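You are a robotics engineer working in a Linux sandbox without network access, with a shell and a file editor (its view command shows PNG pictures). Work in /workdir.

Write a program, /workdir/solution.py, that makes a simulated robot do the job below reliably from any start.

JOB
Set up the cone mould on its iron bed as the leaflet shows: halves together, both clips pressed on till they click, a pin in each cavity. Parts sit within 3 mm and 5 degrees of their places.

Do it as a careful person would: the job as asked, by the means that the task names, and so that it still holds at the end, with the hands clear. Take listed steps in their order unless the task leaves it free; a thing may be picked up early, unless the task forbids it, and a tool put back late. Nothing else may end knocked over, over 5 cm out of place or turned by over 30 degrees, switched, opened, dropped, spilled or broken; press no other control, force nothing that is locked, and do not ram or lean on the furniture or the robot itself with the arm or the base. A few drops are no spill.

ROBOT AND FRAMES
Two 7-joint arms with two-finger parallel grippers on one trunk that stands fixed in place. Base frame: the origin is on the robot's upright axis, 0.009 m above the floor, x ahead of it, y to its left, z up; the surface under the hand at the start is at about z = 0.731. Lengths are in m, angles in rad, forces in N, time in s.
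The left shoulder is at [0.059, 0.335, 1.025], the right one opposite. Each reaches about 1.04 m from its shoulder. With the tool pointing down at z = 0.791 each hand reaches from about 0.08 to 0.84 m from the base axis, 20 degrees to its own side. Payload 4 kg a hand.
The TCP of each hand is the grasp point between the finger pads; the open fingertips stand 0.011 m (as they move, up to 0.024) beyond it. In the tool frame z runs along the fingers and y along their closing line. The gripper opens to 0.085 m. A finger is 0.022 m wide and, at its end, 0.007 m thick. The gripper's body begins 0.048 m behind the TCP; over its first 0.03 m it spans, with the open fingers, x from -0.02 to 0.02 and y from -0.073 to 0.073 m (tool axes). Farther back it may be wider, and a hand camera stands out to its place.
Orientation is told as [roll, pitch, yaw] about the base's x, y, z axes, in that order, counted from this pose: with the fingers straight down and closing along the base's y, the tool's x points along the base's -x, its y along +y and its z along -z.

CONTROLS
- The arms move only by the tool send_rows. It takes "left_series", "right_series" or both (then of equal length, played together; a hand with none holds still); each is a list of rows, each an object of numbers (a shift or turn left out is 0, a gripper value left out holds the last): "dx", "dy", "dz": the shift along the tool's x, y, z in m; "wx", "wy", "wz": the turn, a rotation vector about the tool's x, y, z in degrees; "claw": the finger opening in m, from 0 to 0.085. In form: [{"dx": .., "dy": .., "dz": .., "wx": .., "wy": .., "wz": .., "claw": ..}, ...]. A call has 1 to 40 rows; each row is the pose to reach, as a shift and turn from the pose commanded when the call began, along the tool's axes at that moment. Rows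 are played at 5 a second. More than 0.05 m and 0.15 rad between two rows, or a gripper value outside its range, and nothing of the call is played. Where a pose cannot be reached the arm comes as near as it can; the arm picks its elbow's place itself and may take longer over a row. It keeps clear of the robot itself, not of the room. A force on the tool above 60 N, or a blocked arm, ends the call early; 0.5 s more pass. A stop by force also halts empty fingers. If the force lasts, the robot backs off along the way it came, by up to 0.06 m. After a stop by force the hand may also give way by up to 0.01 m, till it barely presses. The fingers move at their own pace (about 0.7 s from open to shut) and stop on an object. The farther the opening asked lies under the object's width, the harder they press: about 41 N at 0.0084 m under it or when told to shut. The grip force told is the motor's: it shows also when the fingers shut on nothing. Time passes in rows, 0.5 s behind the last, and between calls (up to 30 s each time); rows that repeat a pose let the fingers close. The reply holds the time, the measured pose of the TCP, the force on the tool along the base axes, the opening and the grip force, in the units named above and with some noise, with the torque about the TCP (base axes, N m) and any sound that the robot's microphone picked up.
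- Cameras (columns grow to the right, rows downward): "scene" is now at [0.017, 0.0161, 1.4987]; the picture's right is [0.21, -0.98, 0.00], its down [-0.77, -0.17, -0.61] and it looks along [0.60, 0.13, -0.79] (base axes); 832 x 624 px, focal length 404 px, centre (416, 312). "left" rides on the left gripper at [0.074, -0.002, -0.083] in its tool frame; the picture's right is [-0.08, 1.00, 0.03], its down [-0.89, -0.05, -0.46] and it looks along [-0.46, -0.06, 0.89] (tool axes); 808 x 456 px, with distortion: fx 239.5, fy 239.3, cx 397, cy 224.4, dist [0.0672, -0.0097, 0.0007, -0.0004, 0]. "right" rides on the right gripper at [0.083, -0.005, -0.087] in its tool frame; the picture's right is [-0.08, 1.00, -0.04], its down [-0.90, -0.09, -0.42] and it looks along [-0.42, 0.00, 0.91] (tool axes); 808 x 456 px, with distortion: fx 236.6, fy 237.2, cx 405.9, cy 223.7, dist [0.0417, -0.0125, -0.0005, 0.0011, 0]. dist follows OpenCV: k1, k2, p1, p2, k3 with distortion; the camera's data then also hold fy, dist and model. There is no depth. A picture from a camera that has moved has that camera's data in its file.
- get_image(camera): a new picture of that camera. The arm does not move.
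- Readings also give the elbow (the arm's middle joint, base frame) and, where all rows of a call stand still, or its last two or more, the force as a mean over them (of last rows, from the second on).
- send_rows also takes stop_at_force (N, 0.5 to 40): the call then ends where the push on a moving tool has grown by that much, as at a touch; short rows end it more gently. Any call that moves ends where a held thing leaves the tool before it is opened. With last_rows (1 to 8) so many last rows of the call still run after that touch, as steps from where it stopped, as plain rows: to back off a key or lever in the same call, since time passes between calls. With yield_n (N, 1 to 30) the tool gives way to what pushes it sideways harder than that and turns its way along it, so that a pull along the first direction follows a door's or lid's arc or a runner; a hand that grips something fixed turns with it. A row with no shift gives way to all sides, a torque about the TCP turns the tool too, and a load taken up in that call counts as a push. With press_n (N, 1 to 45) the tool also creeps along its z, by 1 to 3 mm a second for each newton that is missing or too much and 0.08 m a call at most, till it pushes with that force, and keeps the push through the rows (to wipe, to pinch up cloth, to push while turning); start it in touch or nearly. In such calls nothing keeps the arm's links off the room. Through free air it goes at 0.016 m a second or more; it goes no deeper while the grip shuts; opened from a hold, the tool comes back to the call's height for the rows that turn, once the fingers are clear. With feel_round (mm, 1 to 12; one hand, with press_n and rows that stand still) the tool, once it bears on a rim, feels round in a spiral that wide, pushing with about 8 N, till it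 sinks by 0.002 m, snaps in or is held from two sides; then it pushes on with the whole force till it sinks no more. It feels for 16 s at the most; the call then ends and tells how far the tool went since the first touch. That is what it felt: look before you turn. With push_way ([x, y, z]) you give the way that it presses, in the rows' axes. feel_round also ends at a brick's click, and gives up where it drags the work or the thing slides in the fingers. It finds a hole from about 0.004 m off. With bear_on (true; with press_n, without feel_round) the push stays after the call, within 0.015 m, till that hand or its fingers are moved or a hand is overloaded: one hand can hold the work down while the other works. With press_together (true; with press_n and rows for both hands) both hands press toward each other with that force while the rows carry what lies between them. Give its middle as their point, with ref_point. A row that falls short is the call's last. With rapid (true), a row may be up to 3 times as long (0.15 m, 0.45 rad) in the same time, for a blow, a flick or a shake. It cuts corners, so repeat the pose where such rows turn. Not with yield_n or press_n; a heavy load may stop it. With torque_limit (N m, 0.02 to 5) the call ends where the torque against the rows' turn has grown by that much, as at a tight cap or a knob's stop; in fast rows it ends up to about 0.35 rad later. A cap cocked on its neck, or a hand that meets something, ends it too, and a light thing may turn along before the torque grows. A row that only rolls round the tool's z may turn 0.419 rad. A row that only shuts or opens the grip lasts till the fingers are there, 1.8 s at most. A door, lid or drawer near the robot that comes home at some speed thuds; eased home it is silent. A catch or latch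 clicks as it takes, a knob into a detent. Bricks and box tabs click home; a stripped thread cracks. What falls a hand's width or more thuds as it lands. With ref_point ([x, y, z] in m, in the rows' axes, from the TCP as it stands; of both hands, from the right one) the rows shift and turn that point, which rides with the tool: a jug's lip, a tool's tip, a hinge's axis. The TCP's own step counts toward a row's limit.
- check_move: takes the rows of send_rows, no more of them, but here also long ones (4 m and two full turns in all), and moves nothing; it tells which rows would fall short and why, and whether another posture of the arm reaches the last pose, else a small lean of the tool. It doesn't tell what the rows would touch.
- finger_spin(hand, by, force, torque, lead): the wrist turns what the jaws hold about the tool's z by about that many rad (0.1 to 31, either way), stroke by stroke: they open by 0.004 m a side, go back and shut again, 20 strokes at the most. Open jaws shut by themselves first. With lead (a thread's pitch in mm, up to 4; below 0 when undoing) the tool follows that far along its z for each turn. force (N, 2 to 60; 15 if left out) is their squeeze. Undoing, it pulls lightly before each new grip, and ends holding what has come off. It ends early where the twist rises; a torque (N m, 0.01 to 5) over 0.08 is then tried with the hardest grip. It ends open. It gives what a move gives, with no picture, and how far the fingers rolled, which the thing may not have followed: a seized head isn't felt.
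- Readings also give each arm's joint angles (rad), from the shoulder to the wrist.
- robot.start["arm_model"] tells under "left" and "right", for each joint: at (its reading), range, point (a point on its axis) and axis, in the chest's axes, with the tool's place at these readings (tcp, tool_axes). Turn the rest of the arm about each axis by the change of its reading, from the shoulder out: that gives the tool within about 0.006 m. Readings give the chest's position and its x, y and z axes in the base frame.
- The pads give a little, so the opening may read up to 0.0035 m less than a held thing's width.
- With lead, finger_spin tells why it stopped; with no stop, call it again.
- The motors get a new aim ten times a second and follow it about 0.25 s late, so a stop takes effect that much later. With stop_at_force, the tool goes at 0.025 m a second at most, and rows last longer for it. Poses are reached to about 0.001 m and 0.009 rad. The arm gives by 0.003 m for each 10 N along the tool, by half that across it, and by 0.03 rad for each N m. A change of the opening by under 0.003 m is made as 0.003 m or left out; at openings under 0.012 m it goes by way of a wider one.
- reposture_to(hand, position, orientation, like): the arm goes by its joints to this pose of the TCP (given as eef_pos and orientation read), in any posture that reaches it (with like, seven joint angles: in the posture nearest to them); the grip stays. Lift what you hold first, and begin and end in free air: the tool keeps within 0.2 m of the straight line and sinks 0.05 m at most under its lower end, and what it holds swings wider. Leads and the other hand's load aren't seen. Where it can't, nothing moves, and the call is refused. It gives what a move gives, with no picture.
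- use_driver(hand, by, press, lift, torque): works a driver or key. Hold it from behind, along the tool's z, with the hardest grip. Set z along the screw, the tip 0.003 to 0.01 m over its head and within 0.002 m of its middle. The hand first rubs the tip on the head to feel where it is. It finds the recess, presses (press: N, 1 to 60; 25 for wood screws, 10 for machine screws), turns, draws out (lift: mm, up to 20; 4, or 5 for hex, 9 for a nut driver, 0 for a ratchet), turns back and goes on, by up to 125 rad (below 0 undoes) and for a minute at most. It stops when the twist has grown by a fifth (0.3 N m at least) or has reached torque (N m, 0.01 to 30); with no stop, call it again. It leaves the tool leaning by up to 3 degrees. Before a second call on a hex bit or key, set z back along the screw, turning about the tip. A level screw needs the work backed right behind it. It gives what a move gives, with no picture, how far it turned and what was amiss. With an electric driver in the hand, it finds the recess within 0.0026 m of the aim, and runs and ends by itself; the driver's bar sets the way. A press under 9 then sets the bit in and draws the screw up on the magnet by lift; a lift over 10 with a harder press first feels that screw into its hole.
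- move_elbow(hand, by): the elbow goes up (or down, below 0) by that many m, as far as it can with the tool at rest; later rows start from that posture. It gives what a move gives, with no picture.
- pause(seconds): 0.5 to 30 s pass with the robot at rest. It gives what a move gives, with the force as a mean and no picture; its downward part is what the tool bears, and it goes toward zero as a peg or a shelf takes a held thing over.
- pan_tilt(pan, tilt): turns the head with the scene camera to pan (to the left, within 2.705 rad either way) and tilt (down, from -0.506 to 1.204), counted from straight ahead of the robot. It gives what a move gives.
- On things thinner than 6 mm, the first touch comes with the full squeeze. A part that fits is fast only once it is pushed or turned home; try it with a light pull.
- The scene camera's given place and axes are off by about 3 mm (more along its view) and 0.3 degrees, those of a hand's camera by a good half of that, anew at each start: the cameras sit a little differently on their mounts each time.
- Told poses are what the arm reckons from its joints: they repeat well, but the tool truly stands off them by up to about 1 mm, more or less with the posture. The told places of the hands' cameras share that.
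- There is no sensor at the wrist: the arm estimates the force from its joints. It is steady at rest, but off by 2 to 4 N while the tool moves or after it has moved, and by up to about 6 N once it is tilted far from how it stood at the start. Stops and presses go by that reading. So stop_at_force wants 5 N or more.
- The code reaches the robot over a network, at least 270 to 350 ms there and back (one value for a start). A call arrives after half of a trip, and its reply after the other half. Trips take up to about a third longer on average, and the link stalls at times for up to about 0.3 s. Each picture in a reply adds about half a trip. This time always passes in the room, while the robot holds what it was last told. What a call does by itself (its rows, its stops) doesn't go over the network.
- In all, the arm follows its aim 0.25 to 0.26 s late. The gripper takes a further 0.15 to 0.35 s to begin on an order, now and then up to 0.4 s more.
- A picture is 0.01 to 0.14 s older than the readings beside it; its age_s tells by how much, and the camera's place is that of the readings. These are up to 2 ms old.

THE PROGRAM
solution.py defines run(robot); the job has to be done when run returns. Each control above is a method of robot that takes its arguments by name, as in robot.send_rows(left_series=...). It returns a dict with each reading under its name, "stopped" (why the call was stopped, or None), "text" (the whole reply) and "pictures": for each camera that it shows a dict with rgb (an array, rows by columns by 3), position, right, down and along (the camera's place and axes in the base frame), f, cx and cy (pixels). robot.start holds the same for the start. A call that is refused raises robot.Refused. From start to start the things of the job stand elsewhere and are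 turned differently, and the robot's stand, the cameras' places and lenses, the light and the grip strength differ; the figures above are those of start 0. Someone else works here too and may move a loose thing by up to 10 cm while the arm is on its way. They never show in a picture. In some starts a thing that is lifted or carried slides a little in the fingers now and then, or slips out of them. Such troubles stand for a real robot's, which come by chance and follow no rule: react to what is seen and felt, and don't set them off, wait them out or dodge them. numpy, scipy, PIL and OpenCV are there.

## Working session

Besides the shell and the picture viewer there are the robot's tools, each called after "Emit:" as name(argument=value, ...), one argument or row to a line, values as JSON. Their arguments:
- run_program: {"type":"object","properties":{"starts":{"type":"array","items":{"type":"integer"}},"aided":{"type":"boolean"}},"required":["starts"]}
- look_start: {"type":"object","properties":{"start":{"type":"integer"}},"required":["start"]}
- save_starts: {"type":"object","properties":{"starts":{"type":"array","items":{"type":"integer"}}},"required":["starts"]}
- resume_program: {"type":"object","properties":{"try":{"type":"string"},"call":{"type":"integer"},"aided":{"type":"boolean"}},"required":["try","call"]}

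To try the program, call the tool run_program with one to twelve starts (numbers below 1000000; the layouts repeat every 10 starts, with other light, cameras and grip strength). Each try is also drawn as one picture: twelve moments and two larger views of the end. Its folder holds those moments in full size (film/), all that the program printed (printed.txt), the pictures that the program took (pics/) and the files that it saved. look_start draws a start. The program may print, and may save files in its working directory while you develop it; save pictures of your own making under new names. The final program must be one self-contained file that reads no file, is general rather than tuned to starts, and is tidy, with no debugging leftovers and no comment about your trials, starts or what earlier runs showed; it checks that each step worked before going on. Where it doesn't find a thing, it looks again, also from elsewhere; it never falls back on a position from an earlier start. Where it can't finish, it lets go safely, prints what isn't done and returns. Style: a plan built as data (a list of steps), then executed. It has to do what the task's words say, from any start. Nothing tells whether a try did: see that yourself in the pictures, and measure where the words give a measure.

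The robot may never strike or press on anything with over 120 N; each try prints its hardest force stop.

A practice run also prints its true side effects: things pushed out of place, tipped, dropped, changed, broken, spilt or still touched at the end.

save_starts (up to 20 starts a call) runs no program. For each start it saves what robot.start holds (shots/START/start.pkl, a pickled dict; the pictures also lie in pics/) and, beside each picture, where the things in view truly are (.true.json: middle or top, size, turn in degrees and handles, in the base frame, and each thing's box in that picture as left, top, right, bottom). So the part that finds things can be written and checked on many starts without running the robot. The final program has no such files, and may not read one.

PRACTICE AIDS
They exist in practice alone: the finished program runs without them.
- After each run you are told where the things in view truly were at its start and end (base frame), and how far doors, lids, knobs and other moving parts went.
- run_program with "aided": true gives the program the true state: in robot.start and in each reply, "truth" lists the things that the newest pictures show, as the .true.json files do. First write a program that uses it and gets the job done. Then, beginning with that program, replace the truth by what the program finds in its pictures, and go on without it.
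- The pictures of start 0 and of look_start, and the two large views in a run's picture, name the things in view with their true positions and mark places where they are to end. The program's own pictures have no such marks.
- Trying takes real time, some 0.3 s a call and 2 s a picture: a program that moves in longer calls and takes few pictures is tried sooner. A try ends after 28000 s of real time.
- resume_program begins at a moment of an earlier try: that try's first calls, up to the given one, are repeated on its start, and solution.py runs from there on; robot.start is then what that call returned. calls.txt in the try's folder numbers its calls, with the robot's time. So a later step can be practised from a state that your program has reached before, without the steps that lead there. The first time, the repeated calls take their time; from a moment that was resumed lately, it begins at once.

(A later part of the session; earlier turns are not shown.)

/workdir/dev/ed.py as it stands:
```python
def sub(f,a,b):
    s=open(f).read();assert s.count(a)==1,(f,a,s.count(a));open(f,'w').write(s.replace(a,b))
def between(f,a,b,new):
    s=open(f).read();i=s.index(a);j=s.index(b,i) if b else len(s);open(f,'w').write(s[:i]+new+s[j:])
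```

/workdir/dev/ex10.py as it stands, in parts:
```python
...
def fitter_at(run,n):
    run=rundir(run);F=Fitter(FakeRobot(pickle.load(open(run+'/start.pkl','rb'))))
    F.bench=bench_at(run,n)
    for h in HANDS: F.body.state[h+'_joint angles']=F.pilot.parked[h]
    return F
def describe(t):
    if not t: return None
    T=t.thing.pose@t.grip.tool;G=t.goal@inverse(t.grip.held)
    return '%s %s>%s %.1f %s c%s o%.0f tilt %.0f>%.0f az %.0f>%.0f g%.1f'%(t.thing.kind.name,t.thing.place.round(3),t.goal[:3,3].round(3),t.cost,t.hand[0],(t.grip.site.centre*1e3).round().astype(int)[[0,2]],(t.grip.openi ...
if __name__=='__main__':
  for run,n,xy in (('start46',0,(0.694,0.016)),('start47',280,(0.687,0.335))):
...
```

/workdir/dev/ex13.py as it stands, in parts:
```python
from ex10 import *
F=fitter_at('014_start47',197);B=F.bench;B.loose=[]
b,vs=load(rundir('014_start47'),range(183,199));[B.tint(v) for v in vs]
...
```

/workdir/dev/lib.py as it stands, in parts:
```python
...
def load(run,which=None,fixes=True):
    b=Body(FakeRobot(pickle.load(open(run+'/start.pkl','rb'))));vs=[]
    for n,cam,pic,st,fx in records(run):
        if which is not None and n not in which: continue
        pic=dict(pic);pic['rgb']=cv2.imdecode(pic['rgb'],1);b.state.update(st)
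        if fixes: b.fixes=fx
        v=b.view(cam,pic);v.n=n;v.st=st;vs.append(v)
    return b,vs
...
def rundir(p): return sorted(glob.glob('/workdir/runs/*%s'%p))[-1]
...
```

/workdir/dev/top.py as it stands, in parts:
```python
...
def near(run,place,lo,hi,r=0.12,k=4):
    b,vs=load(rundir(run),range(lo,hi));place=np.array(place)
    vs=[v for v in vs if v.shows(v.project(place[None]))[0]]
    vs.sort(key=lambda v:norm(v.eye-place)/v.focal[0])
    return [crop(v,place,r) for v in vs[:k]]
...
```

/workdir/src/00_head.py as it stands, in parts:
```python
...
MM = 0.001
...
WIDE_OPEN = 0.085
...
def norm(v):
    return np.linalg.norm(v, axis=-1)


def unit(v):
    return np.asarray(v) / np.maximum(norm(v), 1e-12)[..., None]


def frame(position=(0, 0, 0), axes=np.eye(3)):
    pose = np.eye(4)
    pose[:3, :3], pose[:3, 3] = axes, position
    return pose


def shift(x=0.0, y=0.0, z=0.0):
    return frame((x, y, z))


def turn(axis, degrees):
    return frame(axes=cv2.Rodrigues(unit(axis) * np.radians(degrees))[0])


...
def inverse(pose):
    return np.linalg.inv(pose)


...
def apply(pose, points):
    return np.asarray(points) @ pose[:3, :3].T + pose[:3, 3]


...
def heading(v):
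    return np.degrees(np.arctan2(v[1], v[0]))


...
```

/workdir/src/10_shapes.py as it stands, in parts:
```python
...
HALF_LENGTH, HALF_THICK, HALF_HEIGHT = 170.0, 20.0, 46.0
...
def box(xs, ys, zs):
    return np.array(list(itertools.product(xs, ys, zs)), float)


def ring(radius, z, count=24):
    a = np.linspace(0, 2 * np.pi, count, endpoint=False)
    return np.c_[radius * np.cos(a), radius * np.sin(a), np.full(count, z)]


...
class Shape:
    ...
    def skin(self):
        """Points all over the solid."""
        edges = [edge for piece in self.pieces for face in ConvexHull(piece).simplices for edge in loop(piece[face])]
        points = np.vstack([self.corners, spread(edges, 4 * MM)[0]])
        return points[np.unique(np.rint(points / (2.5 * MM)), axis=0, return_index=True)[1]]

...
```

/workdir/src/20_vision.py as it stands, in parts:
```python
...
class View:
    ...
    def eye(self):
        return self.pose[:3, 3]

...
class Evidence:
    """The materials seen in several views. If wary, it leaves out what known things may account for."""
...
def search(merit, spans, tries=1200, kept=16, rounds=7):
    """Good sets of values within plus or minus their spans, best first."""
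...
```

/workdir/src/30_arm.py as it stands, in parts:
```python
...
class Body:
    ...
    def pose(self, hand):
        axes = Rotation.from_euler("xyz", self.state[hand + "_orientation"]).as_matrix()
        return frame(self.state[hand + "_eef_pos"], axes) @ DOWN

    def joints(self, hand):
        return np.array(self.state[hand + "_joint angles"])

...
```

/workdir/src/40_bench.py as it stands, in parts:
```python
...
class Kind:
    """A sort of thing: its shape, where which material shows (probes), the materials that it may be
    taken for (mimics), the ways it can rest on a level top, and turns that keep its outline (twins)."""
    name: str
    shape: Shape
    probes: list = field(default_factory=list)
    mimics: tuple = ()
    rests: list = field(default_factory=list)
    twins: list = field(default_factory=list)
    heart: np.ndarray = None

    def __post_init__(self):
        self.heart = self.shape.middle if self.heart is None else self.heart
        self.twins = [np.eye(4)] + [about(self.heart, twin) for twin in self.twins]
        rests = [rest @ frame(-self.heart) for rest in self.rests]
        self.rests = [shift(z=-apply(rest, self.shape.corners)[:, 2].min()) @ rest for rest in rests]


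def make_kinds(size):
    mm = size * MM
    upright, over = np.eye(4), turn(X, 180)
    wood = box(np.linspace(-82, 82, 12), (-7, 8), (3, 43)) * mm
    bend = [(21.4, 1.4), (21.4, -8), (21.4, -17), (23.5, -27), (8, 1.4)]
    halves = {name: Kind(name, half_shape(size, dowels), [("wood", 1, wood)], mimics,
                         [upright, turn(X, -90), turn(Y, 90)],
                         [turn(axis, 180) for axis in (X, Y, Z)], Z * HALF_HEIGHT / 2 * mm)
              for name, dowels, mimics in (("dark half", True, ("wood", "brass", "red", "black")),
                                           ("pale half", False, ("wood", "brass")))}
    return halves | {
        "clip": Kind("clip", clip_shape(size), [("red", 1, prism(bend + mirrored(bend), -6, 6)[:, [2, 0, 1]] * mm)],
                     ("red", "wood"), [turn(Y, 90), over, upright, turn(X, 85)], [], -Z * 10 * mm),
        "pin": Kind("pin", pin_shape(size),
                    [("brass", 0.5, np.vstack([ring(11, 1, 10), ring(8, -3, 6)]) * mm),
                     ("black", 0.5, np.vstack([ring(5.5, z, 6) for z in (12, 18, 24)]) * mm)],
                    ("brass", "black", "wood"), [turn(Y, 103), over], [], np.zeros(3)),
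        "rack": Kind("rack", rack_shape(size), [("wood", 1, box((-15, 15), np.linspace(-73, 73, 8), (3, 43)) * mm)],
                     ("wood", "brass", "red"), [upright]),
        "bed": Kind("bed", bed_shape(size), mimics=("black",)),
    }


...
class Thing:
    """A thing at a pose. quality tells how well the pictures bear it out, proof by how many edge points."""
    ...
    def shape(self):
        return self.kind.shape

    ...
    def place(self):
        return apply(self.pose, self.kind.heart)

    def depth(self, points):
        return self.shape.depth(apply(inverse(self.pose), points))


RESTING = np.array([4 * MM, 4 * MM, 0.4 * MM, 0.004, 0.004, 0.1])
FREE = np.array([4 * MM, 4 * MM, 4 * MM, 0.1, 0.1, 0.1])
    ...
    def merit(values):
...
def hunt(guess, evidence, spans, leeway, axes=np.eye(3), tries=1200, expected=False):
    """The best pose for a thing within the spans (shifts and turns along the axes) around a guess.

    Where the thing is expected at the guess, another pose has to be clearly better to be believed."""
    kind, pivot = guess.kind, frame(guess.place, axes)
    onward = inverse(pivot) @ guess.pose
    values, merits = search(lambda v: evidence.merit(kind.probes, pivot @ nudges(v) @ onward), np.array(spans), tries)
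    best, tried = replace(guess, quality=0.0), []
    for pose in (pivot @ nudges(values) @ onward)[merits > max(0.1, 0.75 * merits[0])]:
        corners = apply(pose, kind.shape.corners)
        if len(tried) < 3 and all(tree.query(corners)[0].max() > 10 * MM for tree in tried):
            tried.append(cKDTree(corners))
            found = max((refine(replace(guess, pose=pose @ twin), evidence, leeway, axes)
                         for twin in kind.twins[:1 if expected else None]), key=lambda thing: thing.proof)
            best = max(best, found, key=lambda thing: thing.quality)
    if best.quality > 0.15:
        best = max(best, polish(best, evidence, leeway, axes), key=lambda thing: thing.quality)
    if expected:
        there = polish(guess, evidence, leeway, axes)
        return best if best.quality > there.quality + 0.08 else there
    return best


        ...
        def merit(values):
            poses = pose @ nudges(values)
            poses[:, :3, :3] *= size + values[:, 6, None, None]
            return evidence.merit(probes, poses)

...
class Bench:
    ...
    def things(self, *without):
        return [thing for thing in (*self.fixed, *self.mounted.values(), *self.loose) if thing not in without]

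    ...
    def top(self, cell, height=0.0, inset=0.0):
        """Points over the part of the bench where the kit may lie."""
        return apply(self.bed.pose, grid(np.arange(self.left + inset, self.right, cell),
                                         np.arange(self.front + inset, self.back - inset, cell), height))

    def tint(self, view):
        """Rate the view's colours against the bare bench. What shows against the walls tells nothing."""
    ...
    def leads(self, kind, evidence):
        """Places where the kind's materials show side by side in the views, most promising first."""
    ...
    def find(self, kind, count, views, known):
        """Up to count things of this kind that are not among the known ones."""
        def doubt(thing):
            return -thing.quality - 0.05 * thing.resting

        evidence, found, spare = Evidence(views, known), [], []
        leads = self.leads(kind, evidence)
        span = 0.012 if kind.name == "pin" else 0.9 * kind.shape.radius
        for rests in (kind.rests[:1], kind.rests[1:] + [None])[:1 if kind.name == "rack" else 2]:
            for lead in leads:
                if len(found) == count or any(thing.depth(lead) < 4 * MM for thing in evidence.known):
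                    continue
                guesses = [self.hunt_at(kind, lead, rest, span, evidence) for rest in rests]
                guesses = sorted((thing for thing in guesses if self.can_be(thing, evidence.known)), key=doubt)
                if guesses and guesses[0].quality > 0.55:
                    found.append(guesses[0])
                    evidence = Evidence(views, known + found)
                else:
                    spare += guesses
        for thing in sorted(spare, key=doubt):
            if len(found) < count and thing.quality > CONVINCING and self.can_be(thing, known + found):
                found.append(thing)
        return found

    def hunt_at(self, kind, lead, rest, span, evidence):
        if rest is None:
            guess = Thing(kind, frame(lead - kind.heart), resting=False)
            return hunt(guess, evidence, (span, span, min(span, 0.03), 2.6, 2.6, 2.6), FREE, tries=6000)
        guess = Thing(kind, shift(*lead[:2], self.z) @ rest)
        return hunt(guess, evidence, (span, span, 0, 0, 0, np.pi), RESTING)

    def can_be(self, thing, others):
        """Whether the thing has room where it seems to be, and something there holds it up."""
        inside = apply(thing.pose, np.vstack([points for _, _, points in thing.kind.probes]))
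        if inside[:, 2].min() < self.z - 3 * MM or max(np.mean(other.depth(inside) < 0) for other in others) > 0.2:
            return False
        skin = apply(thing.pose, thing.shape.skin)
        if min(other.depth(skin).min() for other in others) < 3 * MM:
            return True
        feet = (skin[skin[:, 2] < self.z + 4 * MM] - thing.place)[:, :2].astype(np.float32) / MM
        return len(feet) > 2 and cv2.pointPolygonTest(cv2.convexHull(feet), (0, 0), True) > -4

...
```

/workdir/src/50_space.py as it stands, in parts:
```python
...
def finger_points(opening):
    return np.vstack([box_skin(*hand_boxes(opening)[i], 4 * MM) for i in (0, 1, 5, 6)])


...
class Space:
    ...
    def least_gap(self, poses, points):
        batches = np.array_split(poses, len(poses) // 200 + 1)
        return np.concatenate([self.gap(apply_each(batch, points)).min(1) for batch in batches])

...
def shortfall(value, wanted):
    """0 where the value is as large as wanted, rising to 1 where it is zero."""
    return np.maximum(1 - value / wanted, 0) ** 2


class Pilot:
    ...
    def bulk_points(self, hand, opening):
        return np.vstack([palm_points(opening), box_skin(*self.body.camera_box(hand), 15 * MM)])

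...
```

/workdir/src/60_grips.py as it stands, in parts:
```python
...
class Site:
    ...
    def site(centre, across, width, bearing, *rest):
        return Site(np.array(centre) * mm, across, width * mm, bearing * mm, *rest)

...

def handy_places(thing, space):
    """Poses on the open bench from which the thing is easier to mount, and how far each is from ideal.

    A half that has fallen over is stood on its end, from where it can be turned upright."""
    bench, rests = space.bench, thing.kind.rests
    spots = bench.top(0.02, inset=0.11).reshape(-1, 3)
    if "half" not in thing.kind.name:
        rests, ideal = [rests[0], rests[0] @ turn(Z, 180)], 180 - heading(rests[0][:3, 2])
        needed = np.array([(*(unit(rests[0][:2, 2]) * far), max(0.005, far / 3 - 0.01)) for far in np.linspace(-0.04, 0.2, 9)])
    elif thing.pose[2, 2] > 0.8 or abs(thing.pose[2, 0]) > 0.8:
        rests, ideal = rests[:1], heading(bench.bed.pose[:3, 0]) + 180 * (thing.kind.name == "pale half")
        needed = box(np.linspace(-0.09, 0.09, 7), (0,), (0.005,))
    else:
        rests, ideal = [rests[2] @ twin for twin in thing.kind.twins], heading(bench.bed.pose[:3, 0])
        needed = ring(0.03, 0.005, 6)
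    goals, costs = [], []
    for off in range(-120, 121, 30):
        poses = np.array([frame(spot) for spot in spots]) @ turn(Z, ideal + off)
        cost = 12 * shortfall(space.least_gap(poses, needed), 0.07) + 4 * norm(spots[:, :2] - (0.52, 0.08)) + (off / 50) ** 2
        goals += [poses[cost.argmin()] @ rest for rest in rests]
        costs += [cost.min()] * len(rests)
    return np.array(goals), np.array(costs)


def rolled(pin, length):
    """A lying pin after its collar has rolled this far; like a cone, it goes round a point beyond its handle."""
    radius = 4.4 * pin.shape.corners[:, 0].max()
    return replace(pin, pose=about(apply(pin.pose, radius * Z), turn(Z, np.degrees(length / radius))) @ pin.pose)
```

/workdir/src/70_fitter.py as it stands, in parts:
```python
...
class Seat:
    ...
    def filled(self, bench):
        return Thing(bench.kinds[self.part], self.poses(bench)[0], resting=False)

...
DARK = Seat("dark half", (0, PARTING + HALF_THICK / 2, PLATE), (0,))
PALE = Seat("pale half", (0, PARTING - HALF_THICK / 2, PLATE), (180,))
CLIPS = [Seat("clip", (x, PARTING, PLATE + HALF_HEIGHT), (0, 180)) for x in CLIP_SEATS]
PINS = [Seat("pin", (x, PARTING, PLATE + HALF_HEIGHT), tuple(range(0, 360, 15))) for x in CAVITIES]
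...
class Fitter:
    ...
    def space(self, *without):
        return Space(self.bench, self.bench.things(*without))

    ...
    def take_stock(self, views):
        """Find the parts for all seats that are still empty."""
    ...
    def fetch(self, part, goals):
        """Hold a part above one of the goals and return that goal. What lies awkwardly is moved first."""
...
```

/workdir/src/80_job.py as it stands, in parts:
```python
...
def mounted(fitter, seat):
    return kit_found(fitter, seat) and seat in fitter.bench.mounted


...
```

View /workdir/pics/a.png

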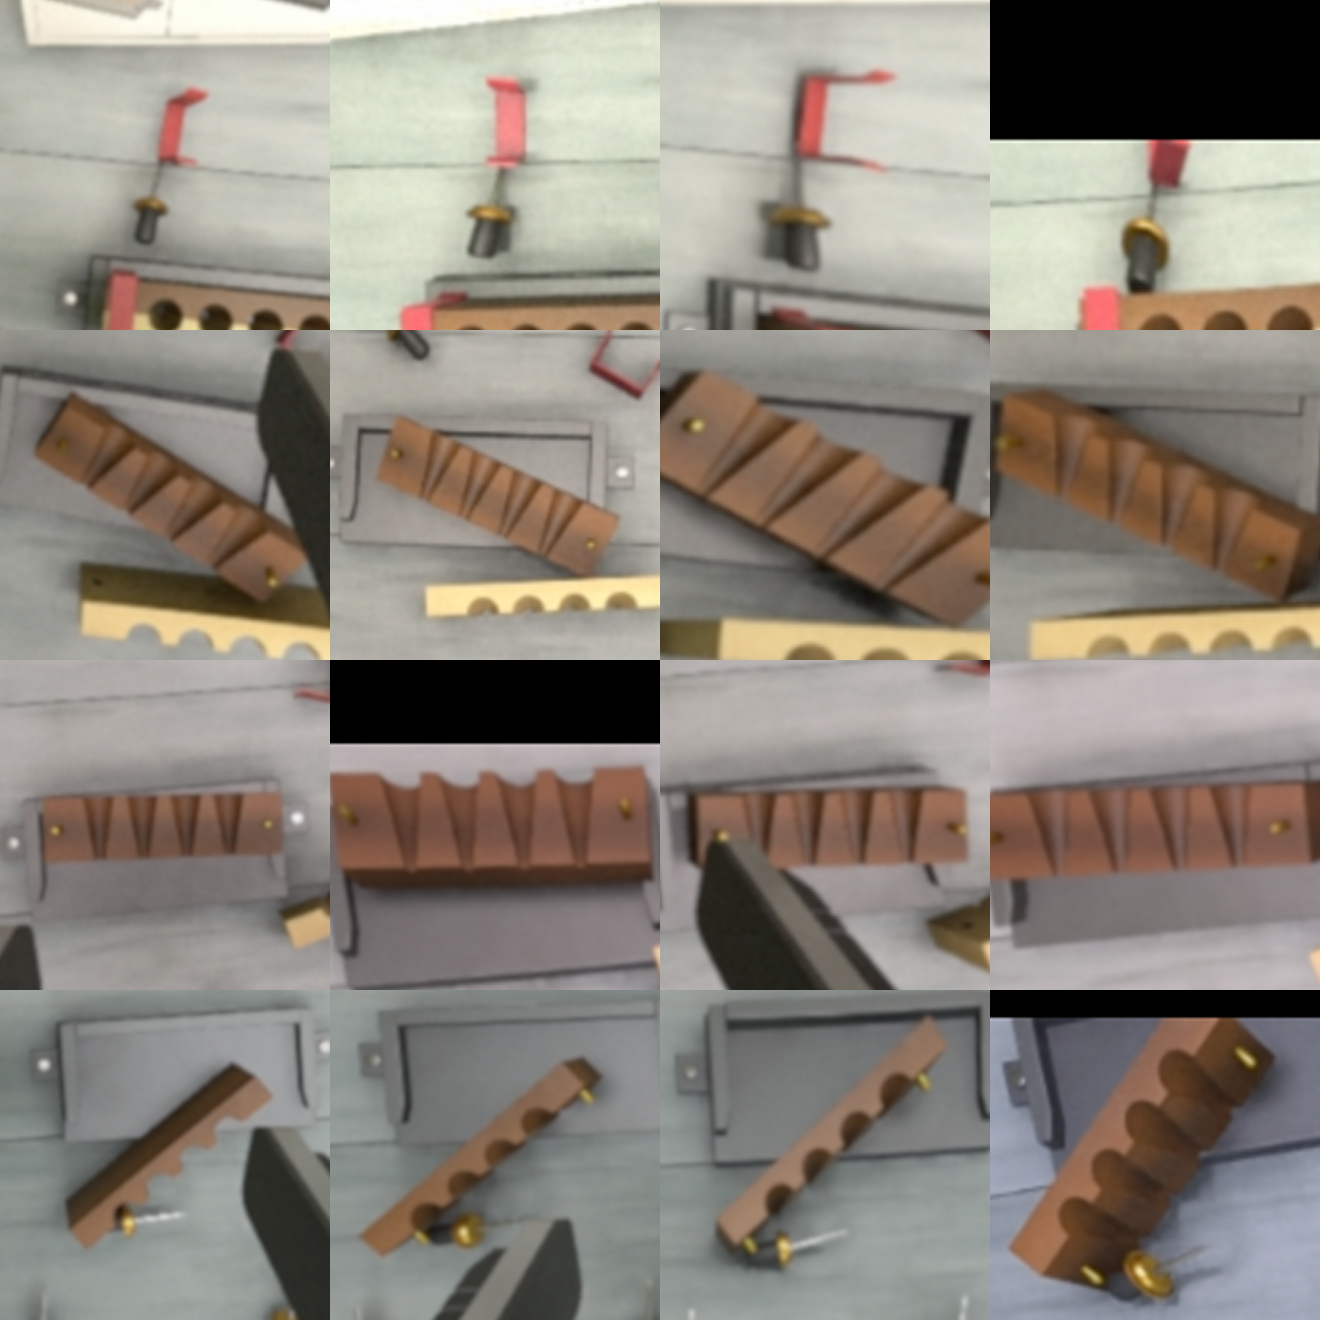

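```bash
cd /workdir && cat > dev/ex14.py <<'EOF'
from ex10 import *
for run,lo,hi,p in (('015_start45',46,61,(0.588,-0.118,0.762)),('015_start48',58,74,(0.667,0.041,0.77)),('015_start53',62,78,(0.642,0.179,0.76))):
    F=fitter_at(run,hi-3);B=F.bench;B.loose=[t for t in B.loose if 'pale' in t.kind.name]
    b,vs=load(rundir(run),range(lo,hi));[B.tint(v) for v in vs]
    E=Evidence(vs,B.things());K=B.kinds['pale half']
    L=B.leads(K,Evidence(vs,B.fixed));print(len(vs),[i for i,l in enumerate(L) if norm(l-p)<0.09])
    for l in [l for l in L if norm(l-p)<0.09][:2]:
        for r in K.rests[:2]+[None]:
            t0=time.time();t=B.hunt_at(K,l,r,0.08,E);print(((t.place-p)/MM).round(),t.pose[2,:3].round(2),'q%.2f m%.2f'%(t.quality,E.merit(K.probes,t.pose[None])[0]),B.can_be(t,E.known),'%.1fs'%(time.time()-t0))
EOF
python3 dev/ex14.py
```

```text
7 [0, 1]
[ 8. -5. -9.] [-0. -0.  1.] q0.37 m0.84 False 0.7s
[  8.  14. -22.] [-0. -1.  0.] q0.37 m0.79 False 0.4s
[ -6.   1. -20.] [-0.    0.44 -0.9 ] q0.52 m0.85 False 0.6s
[ 8. -5. -9.] [-0. -0.  1.] q0.37 m0.84 False 0.5s
[  9.  14. -22.] [-0. -1. -0.] q0.37 m0.79 False 0.5s
[ 10.  -6. -13.] [ 0.   -0.12  0.99] q0.41 m0.85 False 0.6s
7 [0]
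[ 10.  -0. -12.] [0. 0. 1.] q0.33 m0.86 False 0.5s
[ -1. -13. -23.] [ 0. -1. -0.] q0.35 m0.79 False 0.6s
[-3.  0. -9.] [ 0.01 -0.54  0.84] q0.34 m0.89 False 0.7s
8 [0]
[ 5.  7. -7.] [-0.  0.  1.] q0.30 m0.80 False 0.8s
[ 15.  11. -19.] [ 0.  1. -0.] q0.23 m0.67 False 0.6s
[30. -7. -5.] [0.63 0.51 0.59] q0.24 m0.82 False 0.7s
```

```bash
cd /workdir && cat > /tmp/e.py <<'EOF'
import sys;sys.path.insert(0,'dev')
from ed import *
J='src/80_job.py';F='src/70_fitter.py';B='src/40_bench.py';G='src/60_grips.py';S='src/50_space.py';A='src/30_arm.py'
sub(B,'''    """A sort of thing: its shape, where which material shows (probes), the materials that it may be
    taken for (mimics), the ways it can rest on a level top, and turns that keep its outline (twins)."""''','''    """A sort of thing: its shape, where which material shows (probes) and where it has ended (halo),
    the materials that it may be taken for (mimics), the ways it can rest on a level top, and the turns
    about its heart that keep its outline (twins)."""''')
sub(B,'''    heart: np.ndarray = None
''','''    heart: np.ndarray = None
    halo: list = field(default_factory=list)
''')
sub(B,'''    bend = [''','''    around = np.vstack([box(np.linspace(-78, 78, 7), (-17, 17), (5, 23, 41)), box(np.linspace(-78, 78, 7), (-5, 5), (-7, 53)),
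                        box((-92, 92), (-5, 5), (5, 23, 41))]) * mm
    bend = [''')
sub(B,'Z * HALF_HEIGHT / 2 * mm)','Z * HALF_HEIGHT / 2 * mm, [("wood", -0.6, around)])')
sub(B,'search(lambda v: evidence.merit(kind.probes, pivot','search(lambda v: evidence.merit(kind.probes + kind.halo, pivot')
sub(B,'[turn(Y, 103), over]','[turn(Y, 103), over, turn(Y, 74.5)]')
between(B,'''        span = 0.012 if kind.name''','''                guesses = sorted(''','''        usual, others = [(kind.rests[0], 0)], [(rest, 0) for rest in kind.rests[1:]]
        propped = [(rest, 0.4) for rest in kind.rests] + [(kind.rests[0], 2.6)]
        for lies in [usual] if kind.name == "rack" else [usual, others + propped]:
            for lead in leads:
                if len(found) == count or any(thing.depth(lead) < 4 * MM for thing in found):
                    continue
                guesses = [self.hunt_at(kind, lead, *lie, evidence) for lie in lies]
''')
between(B,'    def hunt_at','    def can_be','''    def hunt_at(self, kind, lead, rest, tilt, evidence):
        """The best match near a lead: resting on the bench, or propped up and tilted by up to tilt (rad)."""
        span = 0.012 if kind.name == "pin" else 0.9 * kind.shape.radius
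        guess = Thing(kind, shift(*lead[:2], self.z) @ rest, resting=not tilt)
        if not tilt:
            return hunt(guess, evidence, (span, span, 0, 0, 0, np.pi), RESTING)
        guess.pose[2, 3] += max(0.015, lead[2] - guess.place[2])
        return hunt(guess, evidence, (min(span, 0.05), min(span, 0.05), 0.018, tilt, tilt, np.pi), FREE, tries=4000)

''')
sub('dev/ex14.py','for r in K.rests[:2]+[None]:','for r in [(K.rests[0],0),(K.rests[0],.4),(K.rests[1],.4),(K.rests[0],2.6)]:')
sub('dev/ex14.py','l,r,0.08,E','l,*r,E')
EOF
python3 /tmp/e.py; python3 dev/ex14.py
```

```text
7 [0, 1]
[ 16. -10.  -9.] [-0.  0.  1.] q0.37 m0.77 False 0.8s
[-7.  3.  7.] [-0.   -0.28  0.96] q0.38 m0.83 False 0.8s
[-0. -1. -5.] [ 0.   -0.94  0.33] q0.78 m0.86 True 0.8s
[-0. -1. -5.] [ 0.   -0.95  0.33] q0.78 m0.86 True 0.8s
[ 17. -10.  -9.] [-0. -0.  1.] q0.37 m0.77 False 0.6s
[-15.   7.   4.] [0.07 0.23 0.97] q0.31 m0.74 True 0.8s
[-0. -1. -5.] [ 0.   -0.94  0.33] q0.78 m0.86 True 0.8s
[-0. -1. -5.] [ 0.   -0.94  0.33] q0.78 m0.86 True 0.8s
7 [0]
[ 11.  -0. -12.] [-0.  0.  1.] q0.32 m0.83 False 0.8s
[12.  1. -7.] [ 0.09 -0.36  0.93] q0.32 m0.84 False 0.9s
[-1. -1. -3.] [-0.   -1.    0.04] q0.77 m0.88 True 0.9s
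[-1. -0. -3.] [-0.   -1.    0.04] q0.77 m0.88 True 0.9s
8 [0]
[ 5.  7. -7.] [0. 0. 1.] q0.31 m0.80 False 0.9s
[2. 3. 1.] [0.1  0.13 0.99] q0.70 m0.86 True 0.9s
[ 29.  -3. -22.] [-0.12  0.97  0.21] q0.32 m0.65 False 0.9s
[11. -6.  2.] [-0.09  0.13 -0.99] q0.45 m0.83 True 0.9s
```

```bash
cd /workdir && cat > /tmp/e.py <<'EOF'
import sys;sys.path.insert(0,'dev')
from ed import *
J='src/80_job.py';F='src/70_fitter.py';B='src/40_bench.py';G='src/60_grips.py';S='src/50_space.py';A='src/30_arm.py'
sub(B,'any(thing.depth(lead) < 4 * MM for thing in found)','any(thing.depth(lead) < (4 if thing in found else -3) * MM for thing in evidence.known)')
between(G,'def handy_places','def rolled','''def handy_rests(thing, bench):
    """Ways to set the thing down, each with a cost, the best heading, and points that want room around them.

    A half that has fallen over is stood on its end, from where it can be turned upright."""
    rests, along, close_by = thing.kind.rests, heading(bench.bed.pose[:3, 0]), ring(0.03, 0.005, 6)
    if "half" in thing.kind.name:
        along += 180 * (thing.kind.name == "pale half")
        lengthwise = box(np.linspace(-0.09, 0.09, 7), (0,), (0.005,))
        ways = [(rests[0], 0, along, lengthwise), (rests[1], 8, along + 90, lengthwise)]
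        if thing.pose[2, 2] < 0.8:
            ways += [(rests[2] @ twin, 3, along, close_by) for twin in thing.kind.twins]
        return ways
    behind = np.array([(*(unit(rests[0][:2, 2]) * far), max(0.005, far / 3 - 0.01)) for far in np.linspace(-0.04, 0.2, 9)])
    spins = (0, 180) if thing.kind.name == "clip" else heading(thing.pose[2, :2]) * -1 + np.array([0, 180, 20, -20])
    ways = [(rests[0] @ turn(Z, spin), 0, 180 - heading(rests[0][:3, 2]), behind) for spin in spins]
    if thing.kind.name == "clip":
        ways += [(rest @ turn(Z, spin), cost, 0, close_by) for rest, cost in ((rests[2], 2), (rests[1], 6)) for spin in spins]
    return ways


def handy_places(thing, space):
    """Poses on the open bench from which the thing is easier to mount, and how far each is from ideal."""
    spots = space.bench.top(0.02, inset=0.11).reshape(-1, 3)
    places = np.array([frame(spot) for spot in spots])
    goals, costs = [], []
    for (rest, extra, ideal, needed), off in itertools.product(handy_rests(thing, space.bench), range(-120, 121, 30)):
        poses = places @ turn(Z, ideal + off)
        cost = 12 * shortfall(space.least_gap(poses, needed), 0.07) + 4 * norm(spots[:, :2] - (0.52, 0.08))
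        goals.append(poses[cost.argmin()] @ rest)
        costs.append(cost.min() + (off / 50) ** 2 + extra)
    return np.array(goals), np.array(costs)


''')
sub(G,'heading(thing.pose[2, :2]) * -1 + np.array([0, 180, 20, -20])','np.array([0, 160, 180, 200]) - heading(thing.pose[2])')
EOF
python3 /tmp/e.py; cat > dev/cover.py <<'EOF'
"""ideal-world check of the handling chain for random lies"""
from ex10 import *
from multiprocessing import Pool
cv2.setNumThreads(1)
RUNS=['012_start40','013_start51','013_start52','013_start53','012_start44','012_start45','014_start46','014_start47','013_start48','014_start49']
def chain_of(F,seat,verbose=False):
    B=F.bench;log=[]
    def route(t):
        h=t.hand;P=F.pilot;pts=np.vstack([finger_points(WIDE_OPEN)[::3],P.bulk_points(h,WIDE_OPEN)])
        F.body.state[h+'_joint angles']=P.parked[h]
        try:
            P.route(h,t.above_thing,F.space(),pts);F.body.state[h+'_joint angles']=t.above_thing;w=t.grip.site.width
            P.route(h,t.above_goal,F.space(t.thing),np.vstack([finger_points(w)[::3],P.bulk_points(h,w),apply(t.grip.held,t.thing.shape.skin[::3])]))
        except NoWay: log.append('NOROUTE')
        F.body.state[h+'_joint angles']=P.parked[h]
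    def carry(t): route(t);log.append(describe(t) if verbose else 'M%.1f'%t.cost)
    def aside(t): route(t);log.append(describe(t) if verbose else 'a%.1f'%t.cost);B.loose.remove(t.thing);B.loose.append(Thing(t.thing.kind,t.goal))
    def roll(p,w): log.append('r');B.loose.remove(p);B.loose.append(rolled(p,w*0.012))
    F.carry,F.shift_aside,F.roll=carry,aside,roll
    if hasattr(F,'shove'):
        def shove(t,plan): log.append('s');B.loose.remove(t);B.loose.append(plan[-1])
        F.shove=shove
    try: F.fetch(seat.part,seat.poses(B));return True,log
    except Setback as e: return False,log
def case(i):
    r=np.random.default_rng(i);F=fitter_at(RUNS[i%10],0);B=F.bench;B.loose=[]
    seat={'half':[DARK,PALE][r.integers(2)],'clip':CLIPS[r.integers(2)],'pin':PINS[r.integers(4)]}[sys.argv[1]]
    order=[DARK,PALE,*CLIPS,*PINS[::-1]]
    for s in order[:order.index(seat)]: B.mounted[s]=s.filled(B)
    K=B.kinds[seat.part];ri=r.integers(len(K.rests)) if r.random()<0.5 else 0;S=F.space();tight=r.random()<0.6
    rest=K.rests[ri]@(K.twins[r.integers(len(K.twins))] if ri else np.eye(4))
    while True:
        pose=B.bed.pose@shift(r.uniform(-0.45,0.4),r.uniform(-0.28,0.28))@turn(Z,r.uniform(0,360))@rest
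        g=S.least_gap(pose[None],K.shape.skin)[0];lf=apply(inverse(B.fixed[1].pose),pose[:3,3])
        if g>MM and (g<0.012)==tight and not(abs(lf[0])<0.22 and lf[1]>0.0): break
    B.loose=[Thing(K,pose)];near=min(B.things(B.loose[0]),key=lambda o:o.depth(apply(pose,K.shape.skin)).min())
    nm=near.kind.name if near.depth(apply(pose,K.shape.skin)).min()<g+0.005 else 'other'
    return F,seat,'%d %s rest%d %s %.0f %s'%(i,seat.part,ri,nm,g/MM,pose[:2,3].round(2)),tight
def one(i):
    F,seat,text,tight=case(i);t0=time.time();ok,log=chain_of(F,seat)
    return ok,tight,text+' %.0fs '%(time.time()-t0)+' '.join(log)
if __name__=='__main__':
    with Pool(2) as p: R=p.map(one,range(int(sys.argv[2])),1)
    for ok,t,s in R:
        if not ok or 'NOR' in s: print('ok  ' if ok else 'FAIL',s)
    print('tight',sum(r[0] for r in R if r[1]),sum(r[1] for r in R),'open',sum(r[0] for r in R if not r[1]),sum(not r[1] for r in R))
EOF
cat > dev/ex15.py <<'EOF'
from cover import *
for run,lo,hi,seat in (('015_start40',142,158,CLIPS[1]),('015_start45',46,61,DARK),('015_start48',58,74,DARK),('015_start53',63,78,DARK)):
    F=fitter_at(run,hi-3);B=F.bench
    b,vs=load(rundir(run),range(lo,hi));[B.tint(v) for v in vs];t0=time.time();F.take_stock(vs)
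    print('%.0fs'%(time.time()-t0),[(t.kind.name[:2],round(float(t.quality),2),t.resting) for t in B.loose])
    ok,log=chain_of(F,seat,True);print(ok,*log,sep='\n  ')
EOF
python3 dev/ex15.py; export OMP_NUM_THREADS=1 OPENBLAS_NUM_THREADS=1; time python3 dev/cover.py pin 60;
```

```text
7s [('cl', 0.67, False), ('pi', 0.63, True), ('pi', 0.64, True), ('pi', 0.6, True), ('pi', 0.62, True)]
False
  clip [ 0.766 -0.038  0.746]>[ 0.468 -0.004  0.734] 8.4 r c[  0 -18] o24 tilt 22>7 az 65>90 g1.4
  clip [ 0.468 -0.004  0.744]>[ 0.468 -0.004  0.734] 7.8 r c[  0 -18] o24 tilt 0>0 az 180>180 g1.0
  clip [ 0.468 -0.004  0.744]>[ 0.468 -0.004  0.734] 7.8 r c[  0 -18] o24 tilt 0>0 az 180>180 g1.0
  clip [ 0.468 -0.004  0.744]>[ 0.468 -0.004  0.734] 7.8 r c[  0 -18] o24 tilt 0>0 az 180>180 g1.0
  clip [ 0.468 -0.004  0.744]>[ 0.468 -0.004  0.734] 7.8 r c[  0 -18] o24 tilt 0>0 az 180>180 g1.0
  clip [ 0.468 -0.004  0.744]>[ 0.468 -0.004  0.734] 7.8 r c[  0 -18] o24 tilt 0>0 az 180>180 g1.0
  clip [ 0.468 -0.004  0.744]>[ 0.468 -0.004  0.734] 7.8 r c[  0 -18] o24 tilt 0>0 az 180>180 g1.0
  clip [ 0.468 -0.004  0.744]>[ 0.468 -0.004  0.734] 7.8 r c[  0 -18] o24 tilt 0>0 az 180>180 g1.0
10s [('pa', 0.59, True), ('da', 0.78, False), ('cl', 0.65, True), ('cl', 0.65, True), ('pi', 0.69, True), ('pi', 0.69, True), ('pi', 0.66, True), ('pi', 0.66, True)]
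True
  pale half [ 0.513 -0.182  0.753]>[0.43  0.116 0.73 ] 1.6 r c[31 33] o24 tilt -15>-15 az -91>84 g0.4
  dark half [ 0.588 -0.119  0.757]>[0.557 0.264 0.815] 6.6 r c[66 23] o24 tilt -19>90 az -29>24 g1.5
  dark half [0.547 0.285 0.815]>[0.532 0.327 0.73 ] 3.4 l c[31 33] o24 tilt -23>68 az -66>84 g0.5
  dark half [0.532 0.327 0.753]>[ 0.629 -0.103  0.74 ] 0.7 r c[ 0 33] o24 tilt 30>30 az 84>84 g0.1
10s [('pa', 0.75, True), ('da', 0.77, False), ('cl', 0.62, True), ('cl', 0.61, True), ('pi', 0.62, True), ('pi', 0.65, True), ('pi', 0.69, True), ('pi', 0.68, True)]
True
  dark half [0.666 0.041 0.767]>[0.477 0.149 0.82 ] 7.9 l c[-64  22] o24 tilt -2>-90 az 1>34 g2.9
  dark half [0.49 0.13 0.82]>[0.673 0.05  0.747] 1.8 l c[-30  32] o24 tilt -23>68 az 124>-86 g0.5
10s [('pa', 0.8, True), ('da', 0.7, False), ('cl', 0.61, True), ('cl', 0.61, True), ('pi', 0.61, True), ('pi', 0.59, True), ('pi', 0.62, True), ('pi', 0.63, True)]
True
  dark half [0.644 0.182 0.761]>[0.719 0.161 0.741] 0.7 l c[ 0 31] o24 tilt 7>-6 az 42>94 g0.1
FAIL 4 pin rest0 other 2 [ 0.8  -0.44] 52s r r r r r r r r
FAIL 28 pin rest0 leaflet 2 [ 0.95 -0.22] 7s 
tight 37 39 open 21 21
real	3m3.616s
user	5m43.770s
sys	0m7.037s
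```

```bash
cd /workdir && export OMP_NUM_THREADS=1 OPENBLAS_NUM_THREADS=1; python3 dev/cover.py clip 60; python3 dev/cover.py half 60
```

```text
FAIL 0 clip rest1 rack 8 [0.61 0.24] 40s a7.6 a7.5 a7.5 a7.5 a7.5 a7.5 a7.5 a7.5
FAIL 6 clip rest1 leaflet 4 [0.73 0.2 ] 38s a7.8 a7.6 a7.6 a7.6 a7.6 a7.6 a7.6 a7.6
FAIL 11 clip rest0 rack 6 [0.65 0.29] 1s 
FAIL 16 clip rest1 leaflet 10 [ 0.76 -0.14] 42s a9.8 a7.6 a7.6 a7.6 a7.6 a7.6 a7.6 a7.6
FAIL 17 clip rest0 other 4 [ 0.77 -0.28] 1s 
FAIL 20 clip rest1 leaflet 12 [ 0.84 -0.34] 44s a9.6 a7.5 a7.5 a7.5 a7.5 a7.5 a7.5 a7.5
FAIL 27 clip rest1 leaflet 8 [0.75 0.04] 2s 
FAIL 28 clip rest0 leaflet 6 [ 0.96 -0.21] 1s 
FAIL 30 clip rest1 leaflet 2 [ 0.84 -0.3 ] 39s a10.3 a7.5 a7.5 a7.5 a7.5 a7.5 a7.5 a7.5
FAIL 44 clip rest1 rack 74 [0.89 0.27] 35s a9.6 a7.4 a7.4 a7.4 a7.4 a7.4 a7.4 a7.4
FAIL 51 clip rest1 leaflet 4 [ 0.85 -0.27] 37s a11.3 a7.6 a7.6 a7.6 a7.6 a7.6 a7.6 a7.6
tight 29 39 open 20 21
Still running in the background as job /tmp/bash_jobs.1000/159edcbf9749 (pid 4554).
```

```bash
cd /workdir && wc -l src/*.py && cat /tmp/bash_jobs.1000/159edcbf9749/stdout | tail -30; cat dev/build.sh; ls dev
```

```text
   115 src/00_head.py
   203 src/10_shapes.py
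   246 src/20_vision.py
   197 src/30_arm.py
   370 src/40_bench.py
   222 src/50_space.py
   190 src/60_grips.py
   392 src/70_fitter.py
   267 src/80_job.py
  2202 total
FAIL 0 clip rest1 rack 8 [0.61 0.24] 40s a7.6 a7.5 a7.5 a7.5 a7.5 a7.5 a7.5 a7.5
FAIL 6 clip rest1 leaflet 4 [0.73 0.2 ] 38s a7.8 a7.6 a7.6 a7.6 a7.6 a7.6 a7.6 a7.6
FAIL 11 clip rest0 rack 6 [0.65 0.29] 1s 
FAIL 16 clip rest1 leaflet 10 [ 0.76 -0.14] 42s a9.8 a7.6 a7.6 a7.6 a7.6 a7.6 a7.6 a7.6
FAIL 17 clip rest0 other 4 [ 0.77 -0.28] 1s 
FAIL 20 clip rest1 leaflet 12 [ 0.84 -0.34] 44s a9.6 a7.5 a7.5 a7.5 a7.5 a7.5 a7.5 a7.5
FAIL 27 clip rest1 leaflet 8 [0.75 0.04] 2s 
FAIL 28 clip rest0 leaflet 6 [ 0.96 -0.21] 1s 
FAIL 30 clip rest1 leaflet 2 [ 0.84 -0.3 ] 39s a10.3 a7.5 a7.5 a7.5 a7.5 a7.5 a7.5 a7.5
FAIL 44 clip rest1 rack 74 [0.89 0.27] 35s a9.6 a7.4 a7.4 a7.4 a7.4 a7.4 a7.4 a7.4
FAIL 51 clip rest1 leaflet 4 [ 0.85 -0.27] 37s a11.3 a7.6 a7.6 a7.6 a7.6 a7.6 a7.6 a7.6
tight 29 39 open 20 21
#!/bin/bash
cd /workdir
if [ "$1" = final ]; then cat src/*.py | grep -v '# DEV$' > solution.py; else cat src/*.py dev/trace.py "$@" > solution.py; fi
python3 -m py_compile solution.py && wc -l solution.py
base0.py
build.sh
bundle.py
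cal6.pkl
cover.py
drop.py
ed.py
ev.sh
ex1.py
ex10.py
ex11.py
ex12.py
ex13.py
ex14.py
ex15.py
ex2.py
ex3.py
ex4.py
ex5.py
ex6.py
ex7.py
ex8.py
ex9.py
found.pkl
hue.py
insp.py
lib.py
loads.py
log.sh
main.py
mont.py
pics.py
stock.py
top.py
trace.py
x1.py
x2.py
x3.py
x4.py
```

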